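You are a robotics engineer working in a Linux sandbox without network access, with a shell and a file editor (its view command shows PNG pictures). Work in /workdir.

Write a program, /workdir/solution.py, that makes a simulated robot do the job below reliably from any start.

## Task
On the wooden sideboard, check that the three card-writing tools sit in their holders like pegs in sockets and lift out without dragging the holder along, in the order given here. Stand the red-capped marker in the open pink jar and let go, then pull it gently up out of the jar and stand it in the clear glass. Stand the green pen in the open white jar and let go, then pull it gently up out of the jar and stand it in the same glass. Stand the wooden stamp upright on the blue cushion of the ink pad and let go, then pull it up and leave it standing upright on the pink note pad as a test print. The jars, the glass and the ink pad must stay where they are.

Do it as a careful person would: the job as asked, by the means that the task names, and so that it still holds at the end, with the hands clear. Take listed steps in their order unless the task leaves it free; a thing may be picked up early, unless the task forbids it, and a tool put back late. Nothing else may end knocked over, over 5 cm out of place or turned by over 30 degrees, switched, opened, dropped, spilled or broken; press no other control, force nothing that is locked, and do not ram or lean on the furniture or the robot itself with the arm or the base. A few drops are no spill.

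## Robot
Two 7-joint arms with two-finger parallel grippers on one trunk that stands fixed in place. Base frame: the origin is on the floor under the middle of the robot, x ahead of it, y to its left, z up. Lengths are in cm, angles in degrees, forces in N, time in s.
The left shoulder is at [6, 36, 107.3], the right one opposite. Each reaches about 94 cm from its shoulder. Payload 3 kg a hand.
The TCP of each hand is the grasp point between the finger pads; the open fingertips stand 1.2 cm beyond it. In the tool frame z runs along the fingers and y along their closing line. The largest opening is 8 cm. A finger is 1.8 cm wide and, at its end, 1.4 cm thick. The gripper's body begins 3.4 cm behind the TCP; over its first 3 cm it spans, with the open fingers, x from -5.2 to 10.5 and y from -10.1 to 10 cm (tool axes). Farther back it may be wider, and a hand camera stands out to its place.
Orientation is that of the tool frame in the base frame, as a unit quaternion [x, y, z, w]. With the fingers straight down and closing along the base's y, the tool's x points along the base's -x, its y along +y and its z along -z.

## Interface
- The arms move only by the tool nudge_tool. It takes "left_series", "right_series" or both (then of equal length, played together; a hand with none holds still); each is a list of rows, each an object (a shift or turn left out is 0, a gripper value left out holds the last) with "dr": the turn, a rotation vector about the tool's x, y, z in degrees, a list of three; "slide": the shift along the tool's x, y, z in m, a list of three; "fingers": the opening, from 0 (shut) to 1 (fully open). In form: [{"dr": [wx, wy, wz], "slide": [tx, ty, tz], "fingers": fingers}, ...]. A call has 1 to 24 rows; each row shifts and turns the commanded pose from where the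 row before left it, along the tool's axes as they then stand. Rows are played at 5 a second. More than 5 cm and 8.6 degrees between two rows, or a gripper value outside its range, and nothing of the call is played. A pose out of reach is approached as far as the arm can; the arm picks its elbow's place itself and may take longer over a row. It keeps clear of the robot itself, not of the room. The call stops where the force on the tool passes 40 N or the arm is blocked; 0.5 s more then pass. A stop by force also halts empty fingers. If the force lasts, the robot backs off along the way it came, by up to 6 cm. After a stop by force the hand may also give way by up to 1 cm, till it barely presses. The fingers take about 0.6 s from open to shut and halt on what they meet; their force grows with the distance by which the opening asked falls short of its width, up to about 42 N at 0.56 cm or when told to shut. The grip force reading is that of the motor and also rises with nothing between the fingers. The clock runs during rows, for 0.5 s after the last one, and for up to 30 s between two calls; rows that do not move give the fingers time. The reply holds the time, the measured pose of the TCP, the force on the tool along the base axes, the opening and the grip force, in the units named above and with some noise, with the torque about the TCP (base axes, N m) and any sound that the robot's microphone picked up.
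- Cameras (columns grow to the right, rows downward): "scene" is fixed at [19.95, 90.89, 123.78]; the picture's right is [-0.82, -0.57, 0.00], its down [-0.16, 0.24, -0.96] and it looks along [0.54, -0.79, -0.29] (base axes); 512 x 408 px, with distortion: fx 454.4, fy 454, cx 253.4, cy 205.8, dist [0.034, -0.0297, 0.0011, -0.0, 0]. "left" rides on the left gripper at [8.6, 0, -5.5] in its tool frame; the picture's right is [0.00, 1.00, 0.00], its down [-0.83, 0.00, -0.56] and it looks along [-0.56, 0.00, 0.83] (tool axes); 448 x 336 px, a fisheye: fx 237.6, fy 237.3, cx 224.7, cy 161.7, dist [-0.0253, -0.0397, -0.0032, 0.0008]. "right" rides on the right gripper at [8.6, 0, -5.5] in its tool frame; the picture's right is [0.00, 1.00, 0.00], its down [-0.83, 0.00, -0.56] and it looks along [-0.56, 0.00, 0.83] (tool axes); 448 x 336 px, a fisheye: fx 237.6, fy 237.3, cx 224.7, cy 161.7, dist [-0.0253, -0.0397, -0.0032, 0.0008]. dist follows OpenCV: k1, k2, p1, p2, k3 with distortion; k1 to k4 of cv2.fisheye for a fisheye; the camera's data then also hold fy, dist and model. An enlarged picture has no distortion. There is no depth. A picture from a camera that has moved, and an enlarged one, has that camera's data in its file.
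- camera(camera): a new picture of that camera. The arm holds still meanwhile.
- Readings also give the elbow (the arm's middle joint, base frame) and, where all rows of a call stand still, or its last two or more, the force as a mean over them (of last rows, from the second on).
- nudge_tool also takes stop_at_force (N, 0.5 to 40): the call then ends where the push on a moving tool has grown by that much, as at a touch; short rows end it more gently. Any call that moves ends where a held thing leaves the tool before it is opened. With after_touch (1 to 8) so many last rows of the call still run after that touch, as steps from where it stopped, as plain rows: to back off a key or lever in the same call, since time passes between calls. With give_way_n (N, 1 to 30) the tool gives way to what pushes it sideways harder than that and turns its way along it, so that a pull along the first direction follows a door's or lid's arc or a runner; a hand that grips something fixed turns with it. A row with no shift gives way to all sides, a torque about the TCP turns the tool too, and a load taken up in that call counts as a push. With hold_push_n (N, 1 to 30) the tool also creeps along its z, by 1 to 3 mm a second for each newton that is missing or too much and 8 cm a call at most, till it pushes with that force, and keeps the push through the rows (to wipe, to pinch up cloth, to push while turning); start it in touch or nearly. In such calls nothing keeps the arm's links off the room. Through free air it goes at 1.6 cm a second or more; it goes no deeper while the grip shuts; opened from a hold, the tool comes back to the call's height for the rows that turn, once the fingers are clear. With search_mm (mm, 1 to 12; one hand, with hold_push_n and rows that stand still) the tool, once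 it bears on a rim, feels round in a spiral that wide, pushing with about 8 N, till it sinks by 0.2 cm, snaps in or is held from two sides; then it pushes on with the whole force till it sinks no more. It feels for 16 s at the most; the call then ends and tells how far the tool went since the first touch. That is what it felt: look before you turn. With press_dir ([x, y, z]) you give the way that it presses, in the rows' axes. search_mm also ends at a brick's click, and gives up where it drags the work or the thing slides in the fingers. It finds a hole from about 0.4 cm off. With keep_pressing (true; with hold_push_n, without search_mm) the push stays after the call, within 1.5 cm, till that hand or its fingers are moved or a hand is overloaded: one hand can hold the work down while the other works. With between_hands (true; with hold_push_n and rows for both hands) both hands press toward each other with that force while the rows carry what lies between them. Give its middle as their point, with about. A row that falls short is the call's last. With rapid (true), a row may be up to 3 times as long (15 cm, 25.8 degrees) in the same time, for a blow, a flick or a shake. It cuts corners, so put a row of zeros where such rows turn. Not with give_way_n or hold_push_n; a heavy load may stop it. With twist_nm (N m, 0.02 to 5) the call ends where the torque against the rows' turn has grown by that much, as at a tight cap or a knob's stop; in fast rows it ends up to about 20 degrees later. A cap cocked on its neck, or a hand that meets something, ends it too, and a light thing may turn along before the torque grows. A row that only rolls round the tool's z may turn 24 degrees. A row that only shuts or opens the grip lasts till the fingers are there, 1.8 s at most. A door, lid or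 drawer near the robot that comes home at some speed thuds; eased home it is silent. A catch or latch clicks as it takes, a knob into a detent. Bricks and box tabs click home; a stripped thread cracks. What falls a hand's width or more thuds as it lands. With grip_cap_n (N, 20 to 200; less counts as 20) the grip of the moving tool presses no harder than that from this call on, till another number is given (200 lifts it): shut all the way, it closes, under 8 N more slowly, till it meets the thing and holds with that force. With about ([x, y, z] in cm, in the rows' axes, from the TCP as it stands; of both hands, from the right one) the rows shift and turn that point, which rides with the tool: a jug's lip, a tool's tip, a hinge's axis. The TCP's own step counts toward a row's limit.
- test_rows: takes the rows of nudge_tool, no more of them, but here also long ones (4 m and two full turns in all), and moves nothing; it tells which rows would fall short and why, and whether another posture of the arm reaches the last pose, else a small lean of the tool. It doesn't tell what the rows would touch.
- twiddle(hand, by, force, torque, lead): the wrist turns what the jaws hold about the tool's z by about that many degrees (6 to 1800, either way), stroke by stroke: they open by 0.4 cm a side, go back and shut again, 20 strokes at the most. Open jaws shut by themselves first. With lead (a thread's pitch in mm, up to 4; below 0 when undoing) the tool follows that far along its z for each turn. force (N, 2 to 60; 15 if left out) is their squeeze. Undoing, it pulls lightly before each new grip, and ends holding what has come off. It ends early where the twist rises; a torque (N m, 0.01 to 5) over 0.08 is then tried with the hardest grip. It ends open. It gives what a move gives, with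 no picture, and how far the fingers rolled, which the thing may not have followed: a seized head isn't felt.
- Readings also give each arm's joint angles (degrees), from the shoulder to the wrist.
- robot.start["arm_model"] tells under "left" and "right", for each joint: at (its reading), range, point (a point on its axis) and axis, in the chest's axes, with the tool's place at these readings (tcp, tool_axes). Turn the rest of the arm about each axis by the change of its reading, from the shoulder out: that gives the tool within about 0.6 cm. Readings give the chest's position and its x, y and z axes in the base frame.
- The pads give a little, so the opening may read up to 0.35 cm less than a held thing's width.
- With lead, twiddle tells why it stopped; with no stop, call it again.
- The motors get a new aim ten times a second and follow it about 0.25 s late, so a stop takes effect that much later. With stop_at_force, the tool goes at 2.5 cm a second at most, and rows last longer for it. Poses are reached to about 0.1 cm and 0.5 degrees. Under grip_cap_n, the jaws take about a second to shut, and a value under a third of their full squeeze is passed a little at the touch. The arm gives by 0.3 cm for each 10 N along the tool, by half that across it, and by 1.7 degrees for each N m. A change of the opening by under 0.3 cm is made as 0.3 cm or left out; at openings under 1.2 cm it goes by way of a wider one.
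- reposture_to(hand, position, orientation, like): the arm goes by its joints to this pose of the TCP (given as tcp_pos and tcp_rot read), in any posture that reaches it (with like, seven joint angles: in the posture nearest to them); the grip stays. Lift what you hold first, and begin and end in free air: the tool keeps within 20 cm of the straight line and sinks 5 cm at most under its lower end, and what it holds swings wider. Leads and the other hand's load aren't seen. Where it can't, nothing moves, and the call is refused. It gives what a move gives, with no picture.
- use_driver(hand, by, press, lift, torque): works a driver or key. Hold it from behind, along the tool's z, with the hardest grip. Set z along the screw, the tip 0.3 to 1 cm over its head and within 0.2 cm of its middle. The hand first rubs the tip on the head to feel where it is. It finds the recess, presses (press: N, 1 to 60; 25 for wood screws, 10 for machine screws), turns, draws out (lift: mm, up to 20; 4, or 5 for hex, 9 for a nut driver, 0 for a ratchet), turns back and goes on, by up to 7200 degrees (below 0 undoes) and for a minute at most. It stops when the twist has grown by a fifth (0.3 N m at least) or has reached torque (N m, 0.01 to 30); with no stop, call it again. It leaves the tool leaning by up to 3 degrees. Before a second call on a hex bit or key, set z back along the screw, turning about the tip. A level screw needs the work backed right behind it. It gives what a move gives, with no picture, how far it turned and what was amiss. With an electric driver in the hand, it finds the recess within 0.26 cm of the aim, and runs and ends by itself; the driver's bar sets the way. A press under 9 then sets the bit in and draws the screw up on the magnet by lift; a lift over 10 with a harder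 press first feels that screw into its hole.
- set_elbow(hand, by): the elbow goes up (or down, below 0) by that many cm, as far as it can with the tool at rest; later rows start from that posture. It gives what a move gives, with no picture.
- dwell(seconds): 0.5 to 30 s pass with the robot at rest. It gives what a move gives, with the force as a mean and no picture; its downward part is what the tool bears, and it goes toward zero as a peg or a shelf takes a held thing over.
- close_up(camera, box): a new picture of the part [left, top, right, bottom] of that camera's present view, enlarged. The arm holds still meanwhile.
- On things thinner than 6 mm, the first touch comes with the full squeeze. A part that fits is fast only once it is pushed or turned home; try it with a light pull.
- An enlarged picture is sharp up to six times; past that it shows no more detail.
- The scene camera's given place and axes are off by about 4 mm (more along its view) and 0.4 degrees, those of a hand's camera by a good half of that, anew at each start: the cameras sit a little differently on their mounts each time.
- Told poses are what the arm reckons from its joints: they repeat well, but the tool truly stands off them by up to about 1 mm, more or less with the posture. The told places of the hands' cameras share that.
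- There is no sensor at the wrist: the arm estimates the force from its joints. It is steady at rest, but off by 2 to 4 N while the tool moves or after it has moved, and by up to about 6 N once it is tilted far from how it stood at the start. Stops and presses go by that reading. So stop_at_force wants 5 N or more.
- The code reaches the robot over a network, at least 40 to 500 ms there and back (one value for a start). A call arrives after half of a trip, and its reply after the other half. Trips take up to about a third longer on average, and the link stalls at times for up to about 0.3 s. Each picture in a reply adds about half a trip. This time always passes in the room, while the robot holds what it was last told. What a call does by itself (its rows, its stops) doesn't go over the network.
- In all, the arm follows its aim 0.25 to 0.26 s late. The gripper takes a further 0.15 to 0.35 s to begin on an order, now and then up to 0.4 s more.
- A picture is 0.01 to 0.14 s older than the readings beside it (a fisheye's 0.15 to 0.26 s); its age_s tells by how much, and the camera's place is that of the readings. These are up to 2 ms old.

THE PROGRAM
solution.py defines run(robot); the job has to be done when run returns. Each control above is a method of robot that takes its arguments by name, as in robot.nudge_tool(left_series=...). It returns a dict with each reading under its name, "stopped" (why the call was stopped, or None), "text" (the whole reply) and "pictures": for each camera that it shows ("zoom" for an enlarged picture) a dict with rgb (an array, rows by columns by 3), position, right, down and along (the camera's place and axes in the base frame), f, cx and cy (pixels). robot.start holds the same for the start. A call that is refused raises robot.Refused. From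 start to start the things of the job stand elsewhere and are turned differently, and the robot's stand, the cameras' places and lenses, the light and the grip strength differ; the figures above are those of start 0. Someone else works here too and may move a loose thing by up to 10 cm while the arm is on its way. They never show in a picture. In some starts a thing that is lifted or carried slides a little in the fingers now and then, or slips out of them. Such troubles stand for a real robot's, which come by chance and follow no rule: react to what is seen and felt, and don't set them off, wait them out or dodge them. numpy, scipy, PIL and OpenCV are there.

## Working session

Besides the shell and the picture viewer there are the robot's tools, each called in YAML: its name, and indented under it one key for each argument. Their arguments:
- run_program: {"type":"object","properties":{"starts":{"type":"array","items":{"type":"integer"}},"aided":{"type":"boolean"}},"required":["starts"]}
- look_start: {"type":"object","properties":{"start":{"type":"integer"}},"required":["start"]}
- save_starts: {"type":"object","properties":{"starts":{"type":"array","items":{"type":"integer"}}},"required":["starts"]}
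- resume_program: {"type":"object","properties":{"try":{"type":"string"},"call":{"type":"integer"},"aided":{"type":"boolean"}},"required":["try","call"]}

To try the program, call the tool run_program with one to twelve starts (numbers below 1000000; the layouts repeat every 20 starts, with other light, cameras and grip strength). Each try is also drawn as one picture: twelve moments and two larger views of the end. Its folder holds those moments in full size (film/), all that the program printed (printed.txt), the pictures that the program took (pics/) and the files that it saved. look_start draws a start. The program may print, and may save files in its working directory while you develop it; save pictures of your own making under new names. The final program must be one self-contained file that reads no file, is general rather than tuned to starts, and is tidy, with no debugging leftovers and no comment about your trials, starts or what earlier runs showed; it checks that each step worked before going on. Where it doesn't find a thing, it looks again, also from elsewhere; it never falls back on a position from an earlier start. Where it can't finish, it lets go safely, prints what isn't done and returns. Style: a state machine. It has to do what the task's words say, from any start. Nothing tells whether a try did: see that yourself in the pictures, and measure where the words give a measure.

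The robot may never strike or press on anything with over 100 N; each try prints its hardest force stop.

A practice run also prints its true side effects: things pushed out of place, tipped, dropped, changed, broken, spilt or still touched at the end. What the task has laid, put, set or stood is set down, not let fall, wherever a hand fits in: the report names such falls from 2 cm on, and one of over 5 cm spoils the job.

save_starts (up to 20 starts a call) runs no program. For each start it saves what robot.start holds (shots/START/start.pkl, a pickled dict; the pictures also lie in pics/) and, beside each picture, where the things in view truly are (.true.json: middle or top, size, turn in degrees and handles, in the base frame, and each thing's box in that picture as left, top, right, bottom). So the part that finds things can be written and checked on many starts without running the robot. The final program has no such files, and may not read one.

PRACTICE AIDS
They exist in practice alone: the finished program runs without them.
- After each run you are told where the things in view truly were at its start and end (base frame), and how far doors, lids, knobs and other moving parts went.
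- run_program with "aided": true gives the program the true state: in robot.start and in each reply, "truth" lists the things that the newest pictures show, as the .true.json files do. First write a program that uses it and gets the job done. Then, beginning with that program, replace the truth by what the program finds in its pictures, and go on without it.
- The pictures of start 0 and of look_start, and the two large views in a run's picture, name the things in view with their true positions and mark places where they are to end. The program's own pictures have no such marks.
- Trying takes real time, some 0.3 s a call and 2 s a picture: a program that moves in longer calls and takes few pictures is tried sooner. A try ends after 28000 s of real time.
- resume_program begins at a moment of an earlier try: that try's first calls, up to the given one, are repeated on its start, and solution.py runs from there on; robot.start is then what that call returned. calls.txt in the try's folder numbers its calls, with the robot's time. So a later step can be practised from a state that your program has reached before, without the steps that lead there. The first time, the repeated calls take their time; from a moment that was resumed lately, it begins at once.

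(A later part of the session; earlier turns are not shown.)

```bash
cd /workdir && cat runs/006_start0/printed.txt | cut -c1-330; ls runs/006_start0 runs/006_start0/pics; cat runs/006_start0/calls.txt | cut -c1-140 | head -70; cat dev/v2.py dev/tile.py
```

```text
marker 0.9646665561439042 False [[-29.  20.  17. 134.  53.  42.  43.]
 [-32.  10.  14. 135.  47.  52.  48.]
 [-30.  17.  16. 134.  51.  45.  44.]
 [-29.  18.  17. 134.  52.  44.  44.]
 [-29.  13.  16. 135.  50.  47.  48.]
 [-30.   7.  16. 135.  49.  52.  51.]]
  swing 1 dq [ 0.1 -0.1  0.1  0.1 -0.  -0.2  0.4] fk err [0.03 0.07]
above 11.6 [55.14, 39.26, 84.15] w 4.99 0.0 F [-0.2, 0.3, -1.1] [{'centre': [56.0, 34.7, 82.9], 'yaw': 101.0, 'tilt': 0, 'foot_top_z': [82.0, 83.8]}]
[ 0.3 -0.8 -0.4  0.1 -0.2  0.9 -0.1]
stopped in row 11 (left hand): the force on the tool changed by as much as was asked; the commanded pose now lies on the row's line, as far along as the tool got
touch 14.6 [55.13, 39.4, 83.49] w 4.99 0.1 F [0.0, 0.7, -0.6] [{'centre': [56.0, 34.7, 82.9], 'yaw': 101.0, 'tilt': 0, 'foot_top_z': [82.0, 83.8]}]
  planned [55.11 39.3  83.6 ] clock: 14.6
left_tcp_pos: [55.13, 39.4, 83.49]
left_tcp_rot: [0.73, -0.6, 0.254, 0.206]
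left_wrist_force: [0.0, 0.7, -0.6]
left_ft_torque: [-0.15, -0.1, -0.12]
left_grip_width: 4.99
left_gripper_force
dwell 15.7 [55.13, 39.39, 83.49] w 4.99 0.1 F [0.0, 0.8, -0.3] [{'centre': [56.0, 34.7, 82.9], 'yaw': 101.0, 'tilt': 0, 'foot_top_z': [82.0, 83.8]}]
at 16.6 [55.1, 39.25, 83.57] w 4.99 0.0 F [-0.4, 0.4, -0.8] [{'centre': [56.0, 34.7, 82.9], 'yaw': 101.0, 'tilt': 0, 'foot_top_z': [82.0, 83.8]}]
closed 19.1 [55.1, 39.25, 83.58] w 1.92 42.3 F [-0.6, 0.8, -0.8] [{'centre': [56.0, 34.7, 82.9], 'yaw': 101.0, 'tilt': 1, 'foot_top_z': [82.0, 83.8]}]
lifted 22.0 [55.13, 39.31, 92.59] w 1.92 42.0 F [-1.0, -1.5, -1.7] [{'centre': [56.1, 34.8, 91.9], 'yaw': 101.0, 'tilt': 1, 'foot_top_z': [91.0, 92.8]}]
  swing 3 dq [-0.2  0.   0.1 -0.4  0.2  0.5 -0.4] fk err [0.15 0.17]
hover 28.6 [86.19, 20.13, 102.67] w 1.92 41.7 F [0.0, 0.0, -0.6] [{'centre': [87.5, 20.2, 98.1], 'yaw': 147.0, 'tilt': 93, 'foot_top_z': [91.3, 105.0]}]
  expected [87.5 20.2 98. ] [-0.16  0.09  0.98]
None
in 34.2 [87.19, 19.64, 94.47] w 1.92 42.1 F [0.2, -0.9, 0.4] [{'centre': [88.5, 19.8, 89.9], 'yaw': 150.0, 'tilt': 93, 'foot_top_z': [83.1, 96.8]}]
stopped in row 11 (left hand): the force on the tool changed by as much as was asked; the commanded pose now lies on the row's line, as far along as the tool got
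floor 37.1 [87.31, 19.52, 93.82] w 1.92 41.6 F [1.0, -0.9, 2.2] [{'centre': [88.6, 19.7, 89.3], 'yaw': 151.0, 'tilt': 93, 'foot_top_z': [82.4, 96.1]}]
  planned [87.29 19.49 93.49]
eased 38.0 [87.31, 19.5, 94.01] w 1.92 41.7 F [0.8, -1.1, 0.5] [{'centre': [88.6, 19.6, 89.5], 'yaw': 150.0, 'tilt': 93, 'foot_top_z': [82.6, 96.3]}]
open 40.7 [87.31, 19.52, 94.01] w 5.02 0.1 F [0.4, -1.0, 0.8] [{'centre': [87.9, 20.0, 89.2], 'yaw': 150.0, 'tilt': 95, 'foot_top_z': [82.4, 96.0]}]
back 43.8 [83.83, 16.94, 100.72] w 5.02 0.1 F [-0.4, 0.2, -0.2] [{'centre': [87.4, 19.4, 89.1], 'yaw': 171.0, 'tilt': 103, 'foot_top_z': [82.3, 95.9]}]
jar 43.8 [83.83, 16.94, 100.72] w 5.02 0.1 F [-0.4, 0.2, -0.2] [{'centre': [88.8, 19.4, 85.4], 'yaw': 93.0, 'tilt': 0, 'foot_top_z': [82.0, 88.9]}]
pen 3.4200829479742008 True [[  23.   25.  -16.  127. -105.   23.  -37.]
 [  27.   11.  -17.  137.  -94.   26.  -50.]
 [  24.   20.  -17.  130. -102.   24.  -41.]
 [  23.   23.  -17.  128. -103.   23.  -40.]
 [  24.   17.  -18.  131.  -98.   23.  -48.]
 [  24.   12.  -18.  133.  -91.   24.  -56.]]
  swing 3 dq [-0.5 -0.1  0.7 -0.   0.3  0.4 -0.4] fk err [0.09 0.08]
above 55.6 [62.68, 30.88, 84.11] w 6.82 0.1 F [0.1, -0.4, 1.6] [{'centre': [67.7, 31.7, 82.5], 'yaw': 33.0, 'tilt': 0, 'foot_top_z': [82.0, 83.0]}]
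[-0.1 -0.8 -0.1  0.4  0.4 -0.2 -0.4]
stopped in row 11 (left hand): the force on the tool changed by as much as was asked; the commanded pose now lies on the row's line, as far along as the tool got
touch 58.5 [62.66, 30.77, 83.5] w 6.82 0.0 F [1.0, 0.2, 1.7] [{'centre': [67.7, 31.7, 82.5], 'yaw': 33.0, 'tilt': 0, 'foot_top_z': [82.0, 83.0]}]
  planned [62.66 30.81 83.58] clock: 58.5
left_tcp_pos: [62.66, 30.77, 83.5]
left_tcp_rot: [0.886, 0.262, 0.367, -0.11]
left_wrist_force: [1.0, 0.2, 1.7]
left_ft_torque: [0.08, 0.2, 0.11]
left_grip_width: 6.82
left_gripper_force: 
dwell 59.6 [62.66, 30.77, 83.5] w 6.82 0.2 F [1.0, 0.0, 1.9] [{'centre': [67.7, 31.7, 82.5], 'yaw': 33.0, 'tilt': 0, 'foot_top_z': [82.0, 83.0]}]
at 60.5 [62.62, 30.85, 83.61] w 6.82 0.0 F [1.4, 0.1, 0.5] [{'centre': [67.7, 31.7, 82.5], 'yaw': 33.0, 'tilt': 0, 'foot_top_z': [82.0, 83.0]}]
closed 63.2 [62.64, 30.82, 83.6] w 1.08 42.2 F [1.0, 0.1, 0.8] [{'centre': [66.8, 33.4, 82.5], 'yaw': 31.0, 'tilt': 178, 'foot_top_z': [82.0, 83.0]}]
lifted 66.1 [62.63, 30.9, 92.52] w 1.08 42.3 F [-0.2, 0.1, 0.2] [{'centre': [66.8, 33.5, 91.4], 'yaw': 31.0, 'tilt': 178, 'foot_top_z': [90.9, 92.0]}]
  swing 3 dq [-0.1 -0.4  0.   0.8  0.1 -0.6 -0.1] fk err [0.09 0.1 ]
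hover 74.2 [82.71, 51.7, 103.06] w 1.08 42.0 F [1.2, 0.4, 0.1] [{'centre': [82.2, 50.9, 98.2], 'yaw': 176.0, 'tilt': 96, 'foot_top_z': [91.1, 105.3]}]
  expected [82.1 50.7 98.3] [ 0.23 -0.    0.97]
None
in 79.8 [81.28, 51.63, 94.81] w 1.08 42.2 F [1.0, -0.1, 0.4] [{'centre': [80.8, 50.8, 90.0], 'yaw': 176.0, 'tilt': 96, 'foot_top_z': [82.9, 97.1]}]
stopped in row 11 (left hand): the force on the tool changed by as much as was asked; the commanded pose now lies on the row's line, as far along as the tool got
floor 82.6 [81.13, 51.65, 94.27] w 0.87 42.1 F [0.8, 0.4, 0.2] [{'centre': [80.7, 50.7, 89.5], 'yaw': 173.0, 'tilt': 100, 'foot_top_z': [82.4, 96.6]}]
  planned [81.1  51.64 93.92]
eased 83.5 [81.15, 51.67, 94.51] w 0.87 42.4 F [1.1, 0.4, -1.1] [{'centre': [80.7, 50.7, 89.7], 'yaw': 173.0, 'tilt': 100, 'foot_top_z': [82.6, 96.8]}]
open 86.2 [81.15, 51.68, 94.5] w 4.19 0.0 F [1.2, 0.4, -1.0] [{'centre': [81.4, 50.5, 88.4], 'yaw': 174.0, 'tilt': 120, 'foot_top_z': [82.1, 94.7]}]
back 89.3 [80.18, 54.7, 101.78] w 4.19 0.1 F [-0.2, -1.5, -0.7] [{'centre': [81.4, 50.5, 88.4], 'yaw': 174.0, 'tilt': 120, 'foot_top_z': [82.1, 94.7]}]
jar 89.3 [80.18, 54.7, 101.78] w 4.19 0.1 F [-0.2, -1.5, -0.7] [{'centre': [80.1, 50.7, 85.4], 'yaw': 22.0, 'tilt': 0, 'foot_top_z': [82.0, 88.9]}]
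runs/006_start0:
calls.txt
film
film.png
pics
pics.pkl
printed.txt
solution.py

runs/006_start0/pics:
000_left.json
000_left.png
000_right.json
000_right.png
000_scene.json
000_scene.png
006_left.json
006_left.png
014_left.json
014_left.png
017_left.json
017_left.png
023_left.json
023_left.png
024_scene.json
024_scene.png
025_zoom.json
025_zoom.png
032_left.json
032_left.png
034_left.json
034_left.png
035_zoom.json
035_zoom.png
042_left.json
042_left.png
049_left.json
049_left.png
052_left.json
052_left.png
059_left.json
059_left.png
060_scene.json
060_scene.png
061_zoom.json
061_zoom.png
068_left.json
068_left.png
070_left.json
070_left.png
071_zoom.json
071_zoom.png
1 2.9 s reposture_to
2 5.0 s reposture_to
3 7.1 s nudge_tool
4 9.1 s reposture_to
5 9.4 s camera
6 11.6 s nudge_tool
7 14.6 s nudge_tool
8 15.7 s dwell
9 16.6 s nudge_tool
10 19.1 s nudge_tool
11 19.2 s camera
12 22.0 s nudge_tool
13 22.2 s camera
14 24.1 s reposture_to
15 26.4 s reposture_to
16 27.7 s reposture_to
17 28.6 s nudge_tool
18 28.7 s camera
19 29.0 s camera
20 29.2 s close_up
21 34.2 s nudge_tool
22 37.1 s nudge_tool
23 38.0 s nudge_tool
24 40.7 s nudge_tool
25 40.8 s camera
26 43.8 s nudge_tool
27 44.0 s camera
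28 44.2 s close_up
29 47.1 s nudge_tool
30 48.9 s reposture_to
31 51.8 s reposture_to
32 53.3 s reposture_to
33 53.5 s camera
34 55.6 s nudge_tool
35 58.5 s nudge_tool
36 59.6 s dwell
37 60.5 s nudge_tool
38 63.2 s nudge_tool
39 63.4 s camera
40 66.1 s nudge_tool
41 66.3 s camera
42 68.2 s reposture_to
43 70.0 s reposture_to
44 71.6 s reposture_to
45 73.1 s reposture_to
46 74.2 s nudge_tool
47 74.3 s camera
48 74.6 s camera
49 74.8 s close_up
50 79.8 s nudge_tool
51 82.6 s nudge_tool
52 83.5 s nudge_tool
53 86.2 s nudge_tool
54 86.4 s camera
55 89.3 s nudge_tool
56 89.5 s camera
57 89.8 s close_up
from lib import *
def tpos(T,n):
    t=T[n]; return np.array(t.get('centre',t.get('top')))[:2],t['yaw']
def yaw_of(n,P):
    d=axis_of(P) if n in('marker','pen') else P[:3,0]
    return np.degrees(np.arctan2(d[1],d[0]))
def one(s):
    st,T=truth.load(s); t=time.time()
    V=[View(p,robot_balls(st)) for p in st['pictures'].values()]
    b=find_sideboard(V); sp=b.spots(2.0)
    for v in V: v.classify(sp)
    out='%2d %5.1f %5.1f %4d %4d'%(s,np.degrees(np.arctan2(b.frame[1,0],b.frame[0,0])),norm(origin(b.frame)[:2]),*b.ends)
    for n in ('marker','pen','stamp','ink pad','note pad','pink jar','white jar','glass'):
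        if n!='white jar': C=candidates(V,MODELS[n],b,4 if n in('glass','pink jar') else 2)
        p,y=tpos(T,n); d=[norm(origin(P)[:2]-p) for sc,P in C]
        if not C or min(d)>2.5: out+=' |%s MISS %s'%(n[:3],['%.2f'%c[0] for c in C][:1]); continue
        i=int(np.argmin(d)); sym=MODELS[n].symmetry or 1e-6; dy=(yaw_of(n,C[i][1])-y+sym/2)%sym-sym/2
        oth=[c[0] for c,dd in zip(C,d) if dd>2.5 and not ('jar' in n and min(norm(origin(c[1])[:2]-tpos(T,j)[0]) for j in('pink jar','white jar'))<2.5)]
        out+=' |%s %.2f/%.2f %.1f'%(n[:3],C[i][0],max(oth+[0]),d[i])+(' %d°'%dy if abs(dy)>8 else '')
    return out+' %.0fs'%(time.time()-t)
if __name__=='__main__':
    from multiprocessing import Pool
    cv2.setNumThreads(1)
    for o in Pool(2).imap(one,range(int(sys.argv[1]),int(sys.argv[2]))): print(o,flush=True)
import cv2,numpy as np,sys
# usage: tile.py out cols size files...
out,cols,size=sys.argv[1],int(sys.argv[2]),int(sys.argv[3])
ims=[]
for f in sys.argv[4:]:
    i=cv2.imread(f); k=size/max(i.shape[:2]); i=cv2.resize(i,None,fx=k,fy=k,interpolation=cv2.INTER_AREA if k<1 else cv2.INTER_CUBIC)
    cv2.putText(i,f.split('/')[-1][:-4],(3,12),0,0.4,(0,255,0),1); ims.append(i)
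h=max(i.shape[0] for i in ims); w=max(i.shape[1] for i in ims)
ims=[np.pad(i,((0,h-i.shape[0]),(0,w-i.shape[1]),(0,0))) for i in ims]
while len(ims)%cols: ims.append(np.zeros_like(ims[0]))
cv2.imwrite(out,np.vstack([np.hstack(ims[i:i+cols]) for i in range(0,len(ims),cols)]))
```

```bash
cd /workdir/runs/006_start0/pics && python3 /workdir/dev/tile.py /tmp/a.png 4 448 006_left.png 014_left.png 017_left.png 023_left.png 025_zoom.png 032_left.png 034_left.png 035_zoom.png 042_left.png 049_left.png 052_left.png 059_left.png 061_zoom.png 068_left.png 070_left.png 071_zoom.png
```

```text
(no output)
```

View /tmp/a.png

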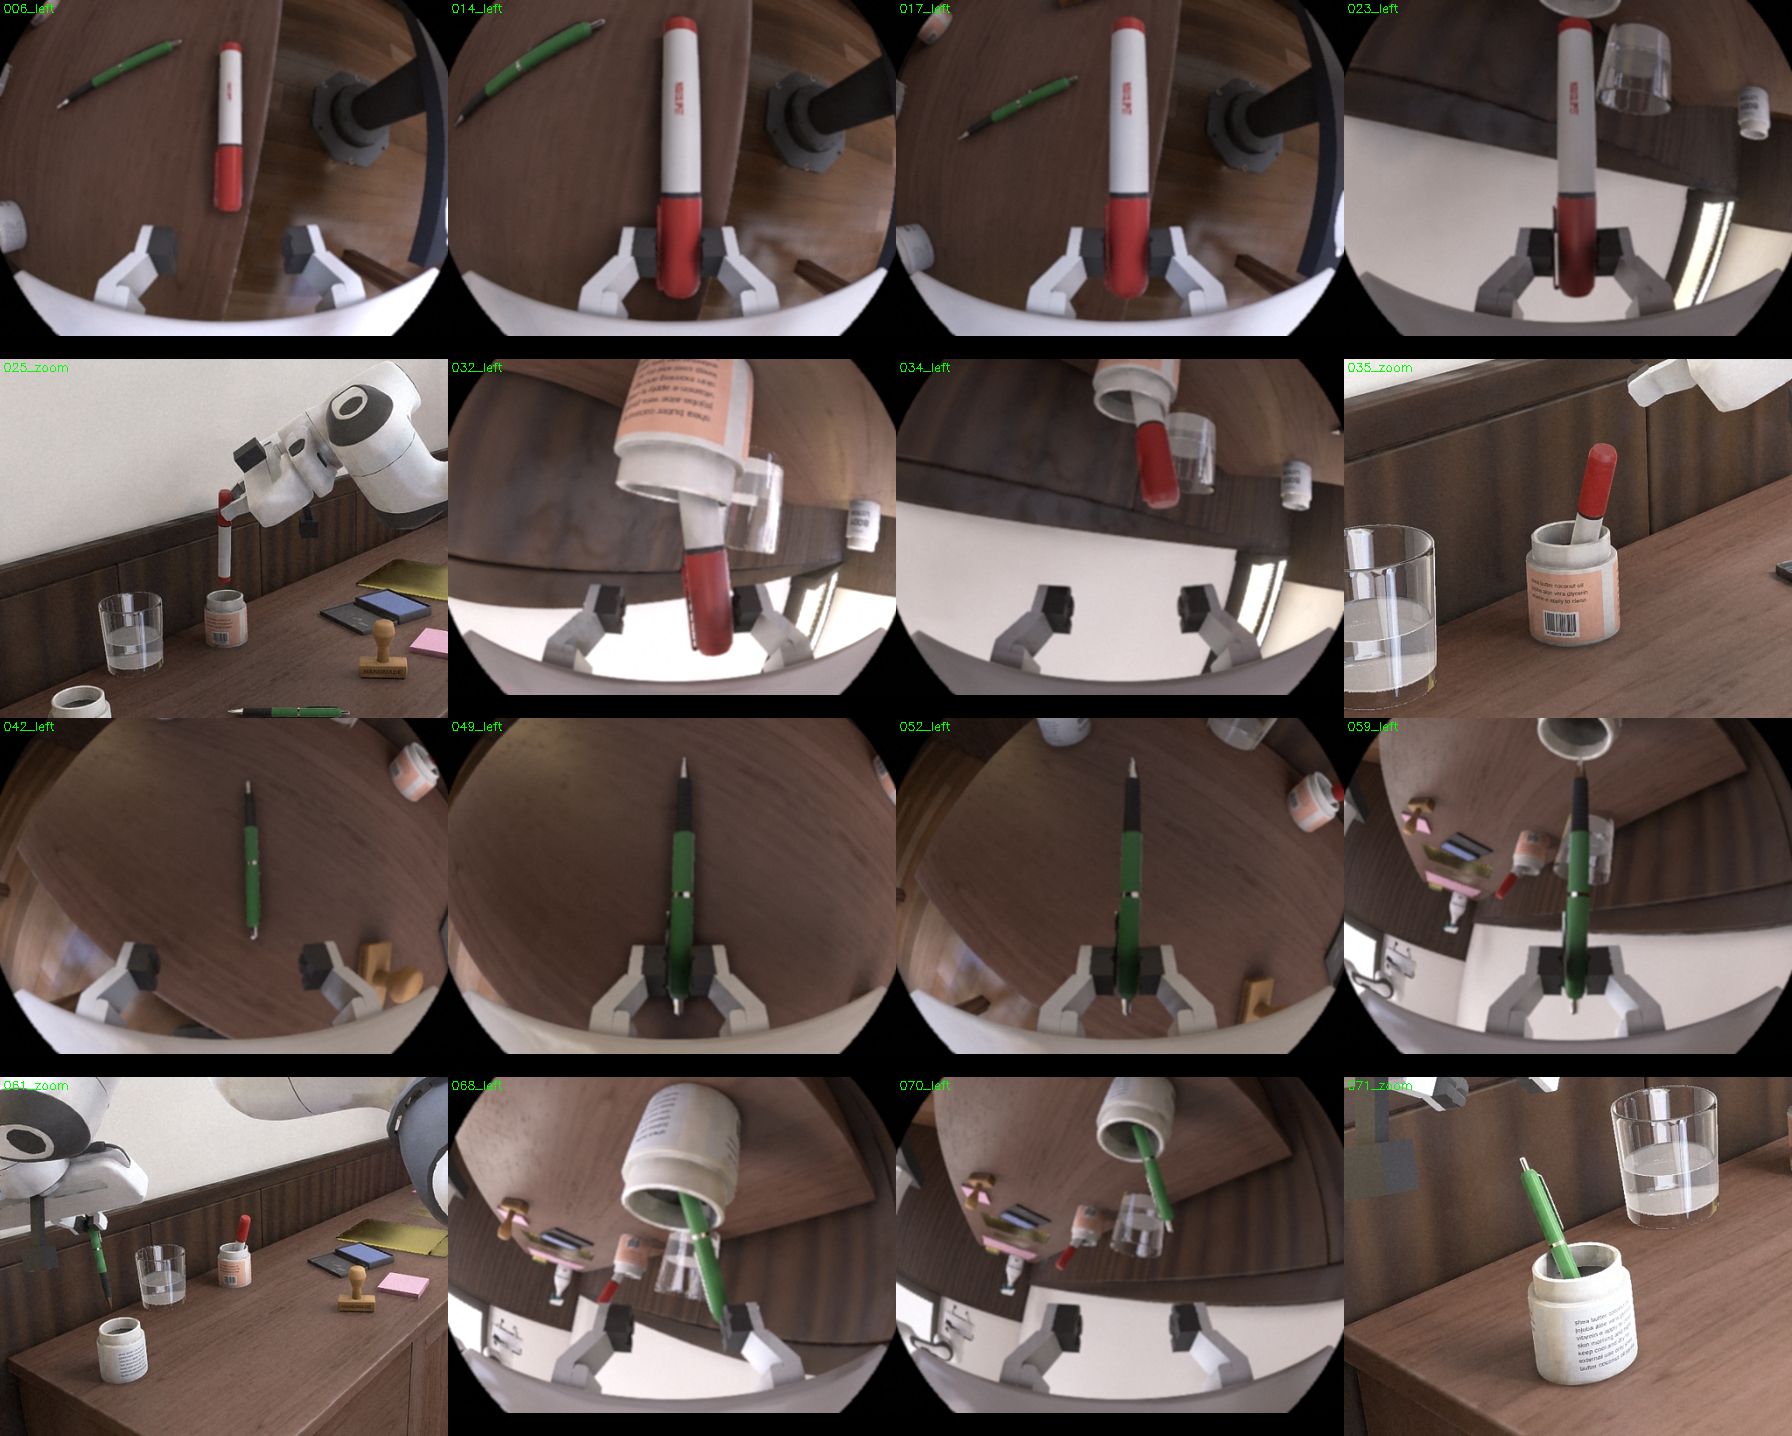

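```bash
cd /workdir/dev && export OMP_NUM_THREADS=1 && time python3 v2.py 0 60 > /tmp/v2.txt; cut -c1-230 /tmp/v2.txt
```

```text
 0   0.0  96.5  -90   90 |mar 1.16/0.47 0.2 |pen 0.95/0.85 0.2 |sta 0.90/0.32 0.0 |ink 0.77/0.31 0.2 |not 1.04/0.48 0.1 |pin 0.78/0.51 0.3 |whi 0.86/0.51 0.1 |gla 1.07/0.90 0.5 10s
 1   0.0  97.0  -90   90 |mar 0.84/0.36 0.2 |pen 0.99/0.78 0.4 |sta 0.78/0.39 0.3 |ink 0.59/0.00 0.2 |not 0.85/0.53 0.4 |pin 0.74/0.51 0.3 |whi 0.79/0.51 0.4 |gla 0.99/0.93 0.9 11s
 2  -0.8  97.0  -90   90 |mar 1.15/0.55 0.4 |pen 0.91/0.79 0.4 |sta 0.86/0.35 0.4 |ink 0.77/0.32 0.9 |not 1.07/0.60 0.5 |pin 0.76/0.34 0.6 |whi 0.76/0.34 0.5 |gla 0.96/0.74 0.8 7s
 3   0.2  96.5  -90   90 |mar 1.15/0.82 0.5 |pen 1.02/0.80 0.1 |sta 0.93/0.31 0.4 |ink 0.71/0.00 0.7 |not 1.09/0.60 0.3 |pin 0.83/0.38 0.4 |whi 0.83/0.38 0.4 |gla 1.05/0.73 0.4 7s
 4   0.0  97.0  -90   90 |mar 1.11/0.46 0.2 |pen 0.69/0.54 0.4 |sta 0.69/0.33 0.3 |ink 0.62/0.00 0.6 |not 0.97/0.49 0.3 |pin 0.72/0.51 0.5 |whi 0.76/0.51 0.5 |gla 1.03/0.82 0.2 8s
 5   0.0  97.0  -90   90 |mar 0.85/0.35 0.4 |pen 0.81/0.69 0.4 |sta 0.73/0.27 0.1 |ink 0.70/0.32 0.9 |not 1.01/0.36 0.3 |pin 0.79/0.54 1.5 |whi 0.60/0.54 0.9 |gla 0.92/0.80 0.2 8s
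 6   0.2 101.5  -90   90 |mar 1.09/0.45 0.5 |pen 0.98/0.83 0.8 |sta 0.85/0.39 0.5 |ink 0.86/0.33 0.1 |not 1.18/0.60 0.6 |pin 0.88/0.45 0.7 |whi 0.84/0.45 0.5 |gla 1.02/0.83 0.2 8s
 7  -0.2  96.8  -90   90 |mar 1.06/0.44 0.3 |pen 1.11/0.87 0.0 |sta 0.66/0.37 0.5 |ink 0.64/0.29 0.5 |not 0.88/0.51 0.3 |pin 0.73/0.49 0.2 |whi 0.83/0.49 0.2 |gla 1.05/0.87 0.2 11s
 8   0.8  96.5  -90   90 |mar 1.10/0.51 0.3 |pen 1.01/0.85 0.2 |sta 0.96/0.41 0.3 |ink 0.85/0.00 0.2 |not 0.96/0.53 0.4 |pin 0.82/0.52 0.1 |whi 0.82/0.52 0.5 |gla 1.03/0.92 0.2 12s
 9   0.2  96.8  -90   90 |mar 1.00/0.44 0.2 |pen 0.51/0.47 0.2 |sta 0.71/0.40 0.9 |ink 0.66/0.34 1.1 |not 0.97/0.62 0.3 |pin 0.66/0.55 0.2 |whi 0.60/0.55 0.1 |gla 0.94/0.95 0.6 11s
10  45.2  96.5  -90   90 |mar 1.05/0.63 0.6 |pen 1.04/0.00 1.5 |sta 0.77/0.41 0.6 |ink 0.77/0.00 0.7 |not 1.08/0.57 0.5 |pin 0.73/0.53 0.6 |whi 0.58/0.53 0.3 |gla 1.02/0.95 0.8 12s
11   0.0  97.0  -90   90 |mar 1.17/0.48 0.3 |pen 0.79/0.71 0.4 |sta 0.91/0.34 0.3 |ink 0.87/0.36 0.6 |not 1.21/0.55 0.3 |pin 0.79/0.42 0.4 |whi 0.75/0.42 0.2 |gla 0.93/0.87 0.6 10s
12   0.0  96.8  -90   90 |mar 1.03/0.77 0.2 |pen 0.96/0.80 0.3 |sta 0.83/0.31 0.3 |ink 0.79/0.31 0.4 |not 1.16/0.59 0.2 |pin 0.73/0.37 0.1 |whi 0.73/0.37 0.0 |gla 1.02/0.72 0.6 10s
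13 -44.0 102.5  -90   90 |mar 1.13/0.45 0.5 |pen 0.78/0.65 0.7 |sta 0.73/0.34 0.8 |ink 0.57/0.29 0.8 |not 0.90/0.46 0.8 |pin 0.75/0.53 0.6 |whi 0.80/0.53 0.7 |gla 1.14/0.87 0.9 10s
14   0.0  97.0  -90   90 |mar 1.06/0.40 0.1 |pen 1.00/0.94 0.5 |sta 0.83/0.29 0.0 |ink 0.67/0.00 0.3 |not 0.88/0.47 0.3 |pin 0.73/0.48 0.1 |whi 0.83/0.48 0.2 |gla 1.01/0.77 0.3 12s
15   0.2  97.5  -90   90 |mar 1.04/0.38 0.3 |pen 0.65/0.64 0.4 |sta 0.82/0.35 0.1 |ink 0.78/0.00 0.1 |not 1.04/0.53 0.3 |pin 0.70/0.47 0.2 |whi 0.73/0.47 0.8 |gla 1.05/0.90 0.9 10s
16  -0.2  96.5  -90   90 |mar 1.07/0.48 0.4 |pen 0.92/0.74 0.2 |sta 0.73/0.33 0.2 |ink 0.75/0.36 0.7 |not 0.88/0.46 0.4 |pin 0.63/0.49 0.3 |whi 0.65/0.49 0.3 |gla 1.05/0.87 0.2 11s
17   0.0  96.8  -90   90 |mar 1.00/0.00 0.4 |pen 0.94/0.85 0.3 |sta 0.78/0.34 0.2 |ink 0.73/0.00 0.5 |not 0.95/0.51 0.1 |pin 0.77/0.42 0.1 |whi 0.88/0.42 0.3 |gla 1.11/0.86 0.2 10s
18   0.2  96.5  -90   90 |mar 0.74/0.41 0.3 |pen MISS ['0.70'] |sta 0.70/0.35 0.3 |ink 0.56/0.32 0.7 |not 0.95/0.42 0.2 |pin 0.58/0.44 0.2 |whi 0.56/0.44 0.2 |gla 0.83/0.76 0.3 13s
19  -0.5  96.7  -90   90 |mar 1.10/0.49 0.5 |pen 1.01/0.80 0.3 |sta 0.89/0.37 0.6 |ink 0.81/0.31 0.4 |not 0.99/0.62 0.5 |pin 0.74/0.52 0.2 |whi 0.74/0.52 0.3 |gla 1.16/1.01 0.5 10s
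20   0.0  96.5  -90   90 |mar 1.14/0.49 0.4 |pen 1.05/0.87 0.3 |sta 0.84/0.28 0.3 |ink 0.78/0.00 0.4 |not 1.07/0.42 0.2 |pin 0.95/0.53 0.1 |whi 0.81/0.53 0.3 |gla 1.07/0.84 0.1 9s
21   0.2  96.2  -90   90 |mar 1.02/0.41 0.4 |pen 0.86/0.77 0.2 |sta 0.69/0.34 0.3 |ink 0.67/0.33 0.7 |not 0.98/0.46 0.4 |pin 0.78/0.43 0.1 |whi 0.81/0.43 0.2 |gla 0.92/0.83 0.4 10s
22   0.0  96.2  -90   90 |mar 1.03/0.41 0.2 |pen 0.83/0.72 0.4 |sta 0.65/0.28 0.1 |ink 0.78/0.40 0.8 |not 1.01/0.48 0.3 |pin 0.64/0.41 0.2 |whi 0.75/0.41 0.5 |gla 1.03/0.86 0.8 11s
23   0.0  96.5  -90   90 |mar 1.04/0.39 0.5 |pen 0.63/0.52 0.3 |sta 0.60/0.40 0.5 |ink 0.82/0.00 0.2 |not 1.10/0.62 0.5 |pin 0.62/0.38 0.5 |whi 0.59/0.38 0.6 |gla 0.88/0.72 0.7 11s
24   0.0  96.8  -90   90 |mar 1.09/0.47 0.2 |pen 0.78/0.67 0.2 |sta 0.65/0.33 0.3 -13° |ink 0.65/0.32 0.6 |not 0.98/0.52 0.3 |pin 0.78/0.49 0.7 |whi 0.72/0.49 0.9 |gla 0.86/0.74 0.9 9s
25   0.0  97.5  -90   90 |mar 1.11/0.43 0.1 |pen 1.11/0.83 0.3 |sta 0.73/0.00 0.3 |ink 0.69/0.00 0.4 |not 1.04/0.46 0.1 |pin 0.74/0.51 0.2 |whi 0.74/0.51 0.1 |gla 1.08/0.95 0.2 9s
26   0.0 101.5  -90   90 |mar 0.75/0.30 0.5 |pen 0.84/0.72 0.5 |sta 0.68/0.36 0.3 |ink 0.79/0.29 0.1 |not 0.80/0.38 0.2 |pin 0.62/0.46 0.3 |whi 0.64/0.46 0.5 |gla 0.81/0.85 2.0 10s
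27   0.0  96.8  -90   90 |mar 1.08/0.39 0.3 |pen 1.01/0.81 0.1 |sta 0.90/0.29 0.3 |ink 0.85/0.00 0.2 |not 1.10/0.61 0.3 |pin 0.77/0.60 0.3 |whi 0.86/0.60 0.1 |gla 1.09/1.01 0.3 9s
28   0.0  96.8  -90   90 |mar 0.81/0.39 0.3 |pen 0.72/0.65 0.3 |sta 0.71/0.43 0.2 |ink 0.72/0.37 0.5 |not 0.90/0.61 0.2 |pin 0.71/0.52 0.2 |whi 0.66/0.52 0.2 |gla 1.07/0.65 1.1 9s
29   0.2  96.8  -90   90 |mar 1.08/0.44 0.2 |pen 0.85/0.77 0.3 |sta 0.68/0.27 0.3 |ink 0.68/0.32 0.7 |not 0.87/0.31 0.1 |pin 0.79/0.50 0.3 |whi 0.79/0.50 0.2 |gla 0.99/0.80 0.5 9s
30  44.5  97.0  -90   90 |mar 0.91/0.83 1.4 |pen 1.09/0.73 0.6 |sta 0.73/0.49 0.1 |ink 0.66/0.48 0.5 |not 0.90/0.31 0.3 |pin 0.66/0.44 0.6 |whi 0.75/0.44 0.5 |gla 1.01/0.95 0.9 10s
31   0.0  96.2  -90   90 |mar 0.85/0.00 0.2 |pen 0.87/0.74 0.2 |sta 0.64/0.38 0.5 -11° |ink 0.70/0.30 0.8 |not 0.60/0.60 0.1 |pin 0.56/0.49 0.2 |whi 0.53/0.49 0.2 |gla 0.93/0.72 1.0 9s
32   0.0  96.2  -90   90 |mar 1.09/0.78 0.7 |pen 1.09/0.84 0.7 |sta 0.88/0.38 0.5 |ink 0.85/0.34 0.9 |not 1.16/0.60 0.6 |pin 0.81/0.55 0.7 |whi 0.83/0.55 0.6 |gla 1.04/0.92 0.6 8s
33 -44.8 101.5  -90   90 |mar 1.11/0.45 0.3 |pen 0.87/0.76 0.4 |sta 0.77/0.37 0.2 |ink 0.72/0.00 0.1 |not 1.03/0.47 0.1 |pin 0.68/0.41 0.2 |whi 0.85/0.41 0.1 |gla 1.12/0.83 0.4 9s
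34  -0.2  96.2  -90   90 |mar 1.14/0.41 0.5 |pen 1.02/0.84 0.4 |sta 0.95/0.35 0.4 |ink 0.93/0.31 0.4 |not 1.24/0.58 0.6 |pin 0.82/0.40 0.3 |whi 0.97/0.40 0.4 |gla 1.12/0.80 0.5 8s
35   0.2  96.2  -90   90 |mar 0.66/0.43 0.4 |pen 0.83/0.70 0.7 |sta 0.90/0.39 0.4 |ink 0.66/0.32 1.0 |not MISS ['0.59'] |pin 0.55/0.59 0.4 |whi 0.74/0.59 1.2 |gla 0.75/0.98 0.7 8s
36   0.2  96.8  -90   90 |mar 0.77/0.49 0.1 |pen 1.02/0.72 0.2 |sta 0.89/0.38 0.6 |ink 0.57/0.28 0.4 |not 0.87/0.46 0.7 |pin 0.87/0.54 0.2 |whi 0.82/0.54 0.5 |gla 1.03/0.82 0.4 8s
37   0.2  97.0  -90   90 |mar 0.70/0.34 0.3 |pen 0.84/0.74 1.1 |sta 0.69/0.28 0.4 |ink 0.54/0.28 1.1 |not 0.40/0.46 0.3 |pin 0.57/0.39 1.0 |whi 0.61/0.39 1.0 |gla 0.79/0.76 0.3 9s
38   1.0  96.0  -90   90 |mar 1.10/0.58 0.3 |pen 0.65/0.57 0.3 |sta 0.95/0.39 0.3 |ink 0.75/0.00 0.8 |not 0.90/0.62 0.4 |pin 0.86/0.63 0.5 |whi 0.73/0.63 0.3 |gla 0.95/0.95 0.6 9s
39   0.0  96.8  -90   90 |mar 1.07/0.52 0.2 |pen 0.74/0.62 0.2 |sta 0.94/0.41 0.3 |ink 0.71/0.35 0.0 |not MISS ['0.61'] |pin 0.74/0.63 0.2 |whi 0.65/0.63 0.3 |gla 1.09/0.90 0.5 8s
40   0.0  96.5  -90   90 |mar 1.12/0.53 0.4 |pen 1.06/0.85 0.4 |sta 0.92/0.35 0.4 |ink 0.78/0.34 0.7 |not 1.22/0.53 0.4 |pin 1.02/0.48 0.4 |whi 0.79/0.48 0.4 |gla 1.10/0.82 0.2 9s
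41   0.0  96.2  -90   90 |mar 1.17/0.49 0.6 |pen 0.98/0.81 0.9 |sta 0.76/0.34 0.4 |ink 0.67/0.30 0.6 |not MISS ['0.51'] |pin 0.81/0.62 0.7 |whi 0.85/0.62 0.8 |gla 1.11/0.81 0.3 9s
42   0.0  96.8  -90   90 |mar 1.19/0.45 0.1 |pen 0.98/0.80 0.2 |sta 0.88/0.47 0.2 |ink 0.71/0.41 0.0 |not 1.12/0.43 0.1 |pin 0.67/0.45 0.0 |whi 0.80/0.45 0.2 |gla 0.95/0.82 0.4 9s
43   0.0  96.8  -90   90 |mar 1.02/0.43 0.2 |pen 0.79/0.61 0.4 |sta 0.67/0.42 0.2 |ink 0.70/0.31 0.7 |not 0.73/0.62 0.6 |pin 0.62/0.38 0.5 |whi 0.70/0.38 0.3 |gla 0.95/0.78 0.3 8s
44   0.0  96.5  -90   90 |mar 1.01/0.46 0.1 |pen 0.94/0.77 0.1 |sta 0.57/0.30 0.4 |ink 0.58/0.32 0.8 |not 0.76/0.44 0.0 |pin 0.82/0.50 0.2 |whi 0.67/0.50 0.2 |gla 0.97/0.96 0.2 9s
45   0.0  96.8  -90   90 |mar 1.06/0.42 0.5 |pen 1.06/0.91 0.3 |sta 0.66/0.34 0.5 |ink 0.67/0.43 0.9 |not 1.02/0.45 0.5 |pin MISS ['0.80'] |whi 0.74/0.80 0.5 |gla 0.84/0.83 0.4 9s
46   0.0 101.8  -90   90 |mar 0.65/0.43 0.4 |pen 0.65/0.59 0.2 |sta 0.66/0.41 0.3 16° |ink 0.49/0.26 0.1 |not 0.89/0.44 0.4 |pin 0.76/0.56 0.4 |whi 0.66/0.56 0.3 |gla 0.84/0.88 0.3 8s
47   0.2  97.0  -90   90 |mar 1.11/0.45 0.2 |pen 1.09/0.91 0.7 |sta 0.70/0.41 0.5 |ink 0.65/0.36 0.3 |not 0.90/0.46 0.2 |pin 0.74/0.52 0.4 |whi 0.75/0.52 0.6 |gla 0.97/0.93 1.0 8s
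48  -0.2  96.8  -90   90 |mar 1.13/0.45 0.3 |pen 0.95/0.86 0.1 |sta 0.78/0.38 0.3 |ink 0.79/0.34 0.1 |not 0.97/0.60 0.3 |pin 0.86/0.51 0.4 |whi 0.78/0.51 0.2 |gla 1.13/0.70 0.2 7s
49  -0.2  96.8  -90   90 |mar 0.85/0.37 0.3 |pen 0.77/0.64 0.0 |sta 0.82/0.41 0.3 |ink 0.86/0.00 0.7 |not 1.01/0.60 0.4 |pin 0.72/0.45 0.3 |whi 0.70/0.45 0.2 |gla 0.97/0.76 0.3 8s
50  45.2  96.8  -90   90 |mar 1.04/0.46 0.4 |pen 1.12/0.81 1.0 |sta 0.77/0.42 0.5 |ink 0.74/0.00 0.6 |not 0.93/0.36 0.4 |pin 0.65/0.57 0.5 |whi 0.76/0.57 0.5 |gla 1.16/0.81 0.6 7s
51  -0.5  96.2  -90   90 |mar 1.09/0.45 0.3 |pen 0.93/0.81 0.7 |sta 0.85/0.33 0.3 |ink 0.86/0.34 0.7 |not 1.15/0.53 0.2 |pin 0.75/0.53 0.5 |whi 0.65/0.53 0.4 |gla 1.18/0.82 0.6 6s
52   0.5  97.0  -90   90 |mar 1.05/0.40 0.2 |pen 1.08/0.83 0.5 |sta 0.90/0.33 0.2 |ink 0.67/0.43 0.4 |not 0.92/0.48 0.3 |pin 0.74/0.43 0.3 |whi 0.85/0.43 0.2 |gla 1.03/0.87 0.3 11s
53 -45.5 101.5  -90   90 |mar 0.95/0.55 0.3 |pen 0.47/0.46 0.6 |sta 0.69/0.35 0.3 |ink 0.59/0.29 0.3 |not MISS ['0.59'] |pin 0.69/0.44 0.3 |whi 0.86/0.44 0.8 |gla 0.99/0.94 0.7 7s
54   0.0  96.5  -90   90 |mar 0.85/0.39 0.2 |pen 0.55/0.46 2.5 |sta 0.84/0.29 0.3 |ink 0.72/0.00 0.5 |not 0.83/0.56 0.2 |pin 0.62/0.60 0.2 |whi 0.71/0.60 0.7 |gla 0.80/0.83 0.2 7s
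55   0.0  97.2  -90   90 |mar 0.88/0.47 0.3 |pen 0.80/0.76 0.4 |sta 0.71/0.38 0.4 |ink 0.82/0.32 0.6 |not 0.71/0.61 0.4 |pin 0.70/0.39 0.6 |whi 0.69/0.39 0.7 |gla 1.02/0.74 0.8 8s
56   0.0  96.2  -90   90 |mar 0.83/0.69 0.9 |pen 0.65/0.51 0.6 |sta 0.80/0.30 0.7 -16° |ink 0.58/0.00 0.6 |not 0.89/0.39 0.5 |pin 0.65/0.54 0.6 |whi 0.59/0.54 0.6 |gla 0.92/0.79 0.6 11s
57  -0.2  97.2  -90   90 |mar 1.17/0.52 0.2 |pen 0.99/0.85 0.5 |sta 0.89/0.35 0.2 |ink 0.81/0.00 0.6 |not 1.03/0.62 0.2 |pin 0.70/0.44 0.1 |whi 0.85/0.44 0.3 |gla 1.04/0.80 0.3 13s
58  -0.2  97.0  -90   90 |mar 1.17/0.60 0.1 |pen 1.03/0.80 0.3 |sta 0.87/0.30 0.2 |ink 0.78/0.38 0.3 |not MISS ['0.63'] |pin 0.91/0.56 0.1 |whi 0.84/0.56 0.1 |gla 1.04/1.05 0.3 12s
59   0.0  97.0  -90   90 |mar 1.14/0.58 0.2 |pen 1.00/0.77 0.1 |sta 0.88/0.35 0.2 |ink 0.85/0.38 0.5 |not 1.07/0.58 0.1 |pin 0.75/0.33 0.1 |whi 0.78/0.33 0.2 |gla 1.14/0.73 0.2 11s
real	4m43.115s
user	8m46.451s
sys	0m2.708s
```

```bash
cd /workdir/shots && python3 /workdir/dev/tile.py /tmp/a.png 6 330 $(for s in 35 39 41 53 58 18 45 37; do echo $s/pics/000_scene.png $s/pics/000_left.png $s/pics/000_right.png; done)
```

```text
(no output)
```

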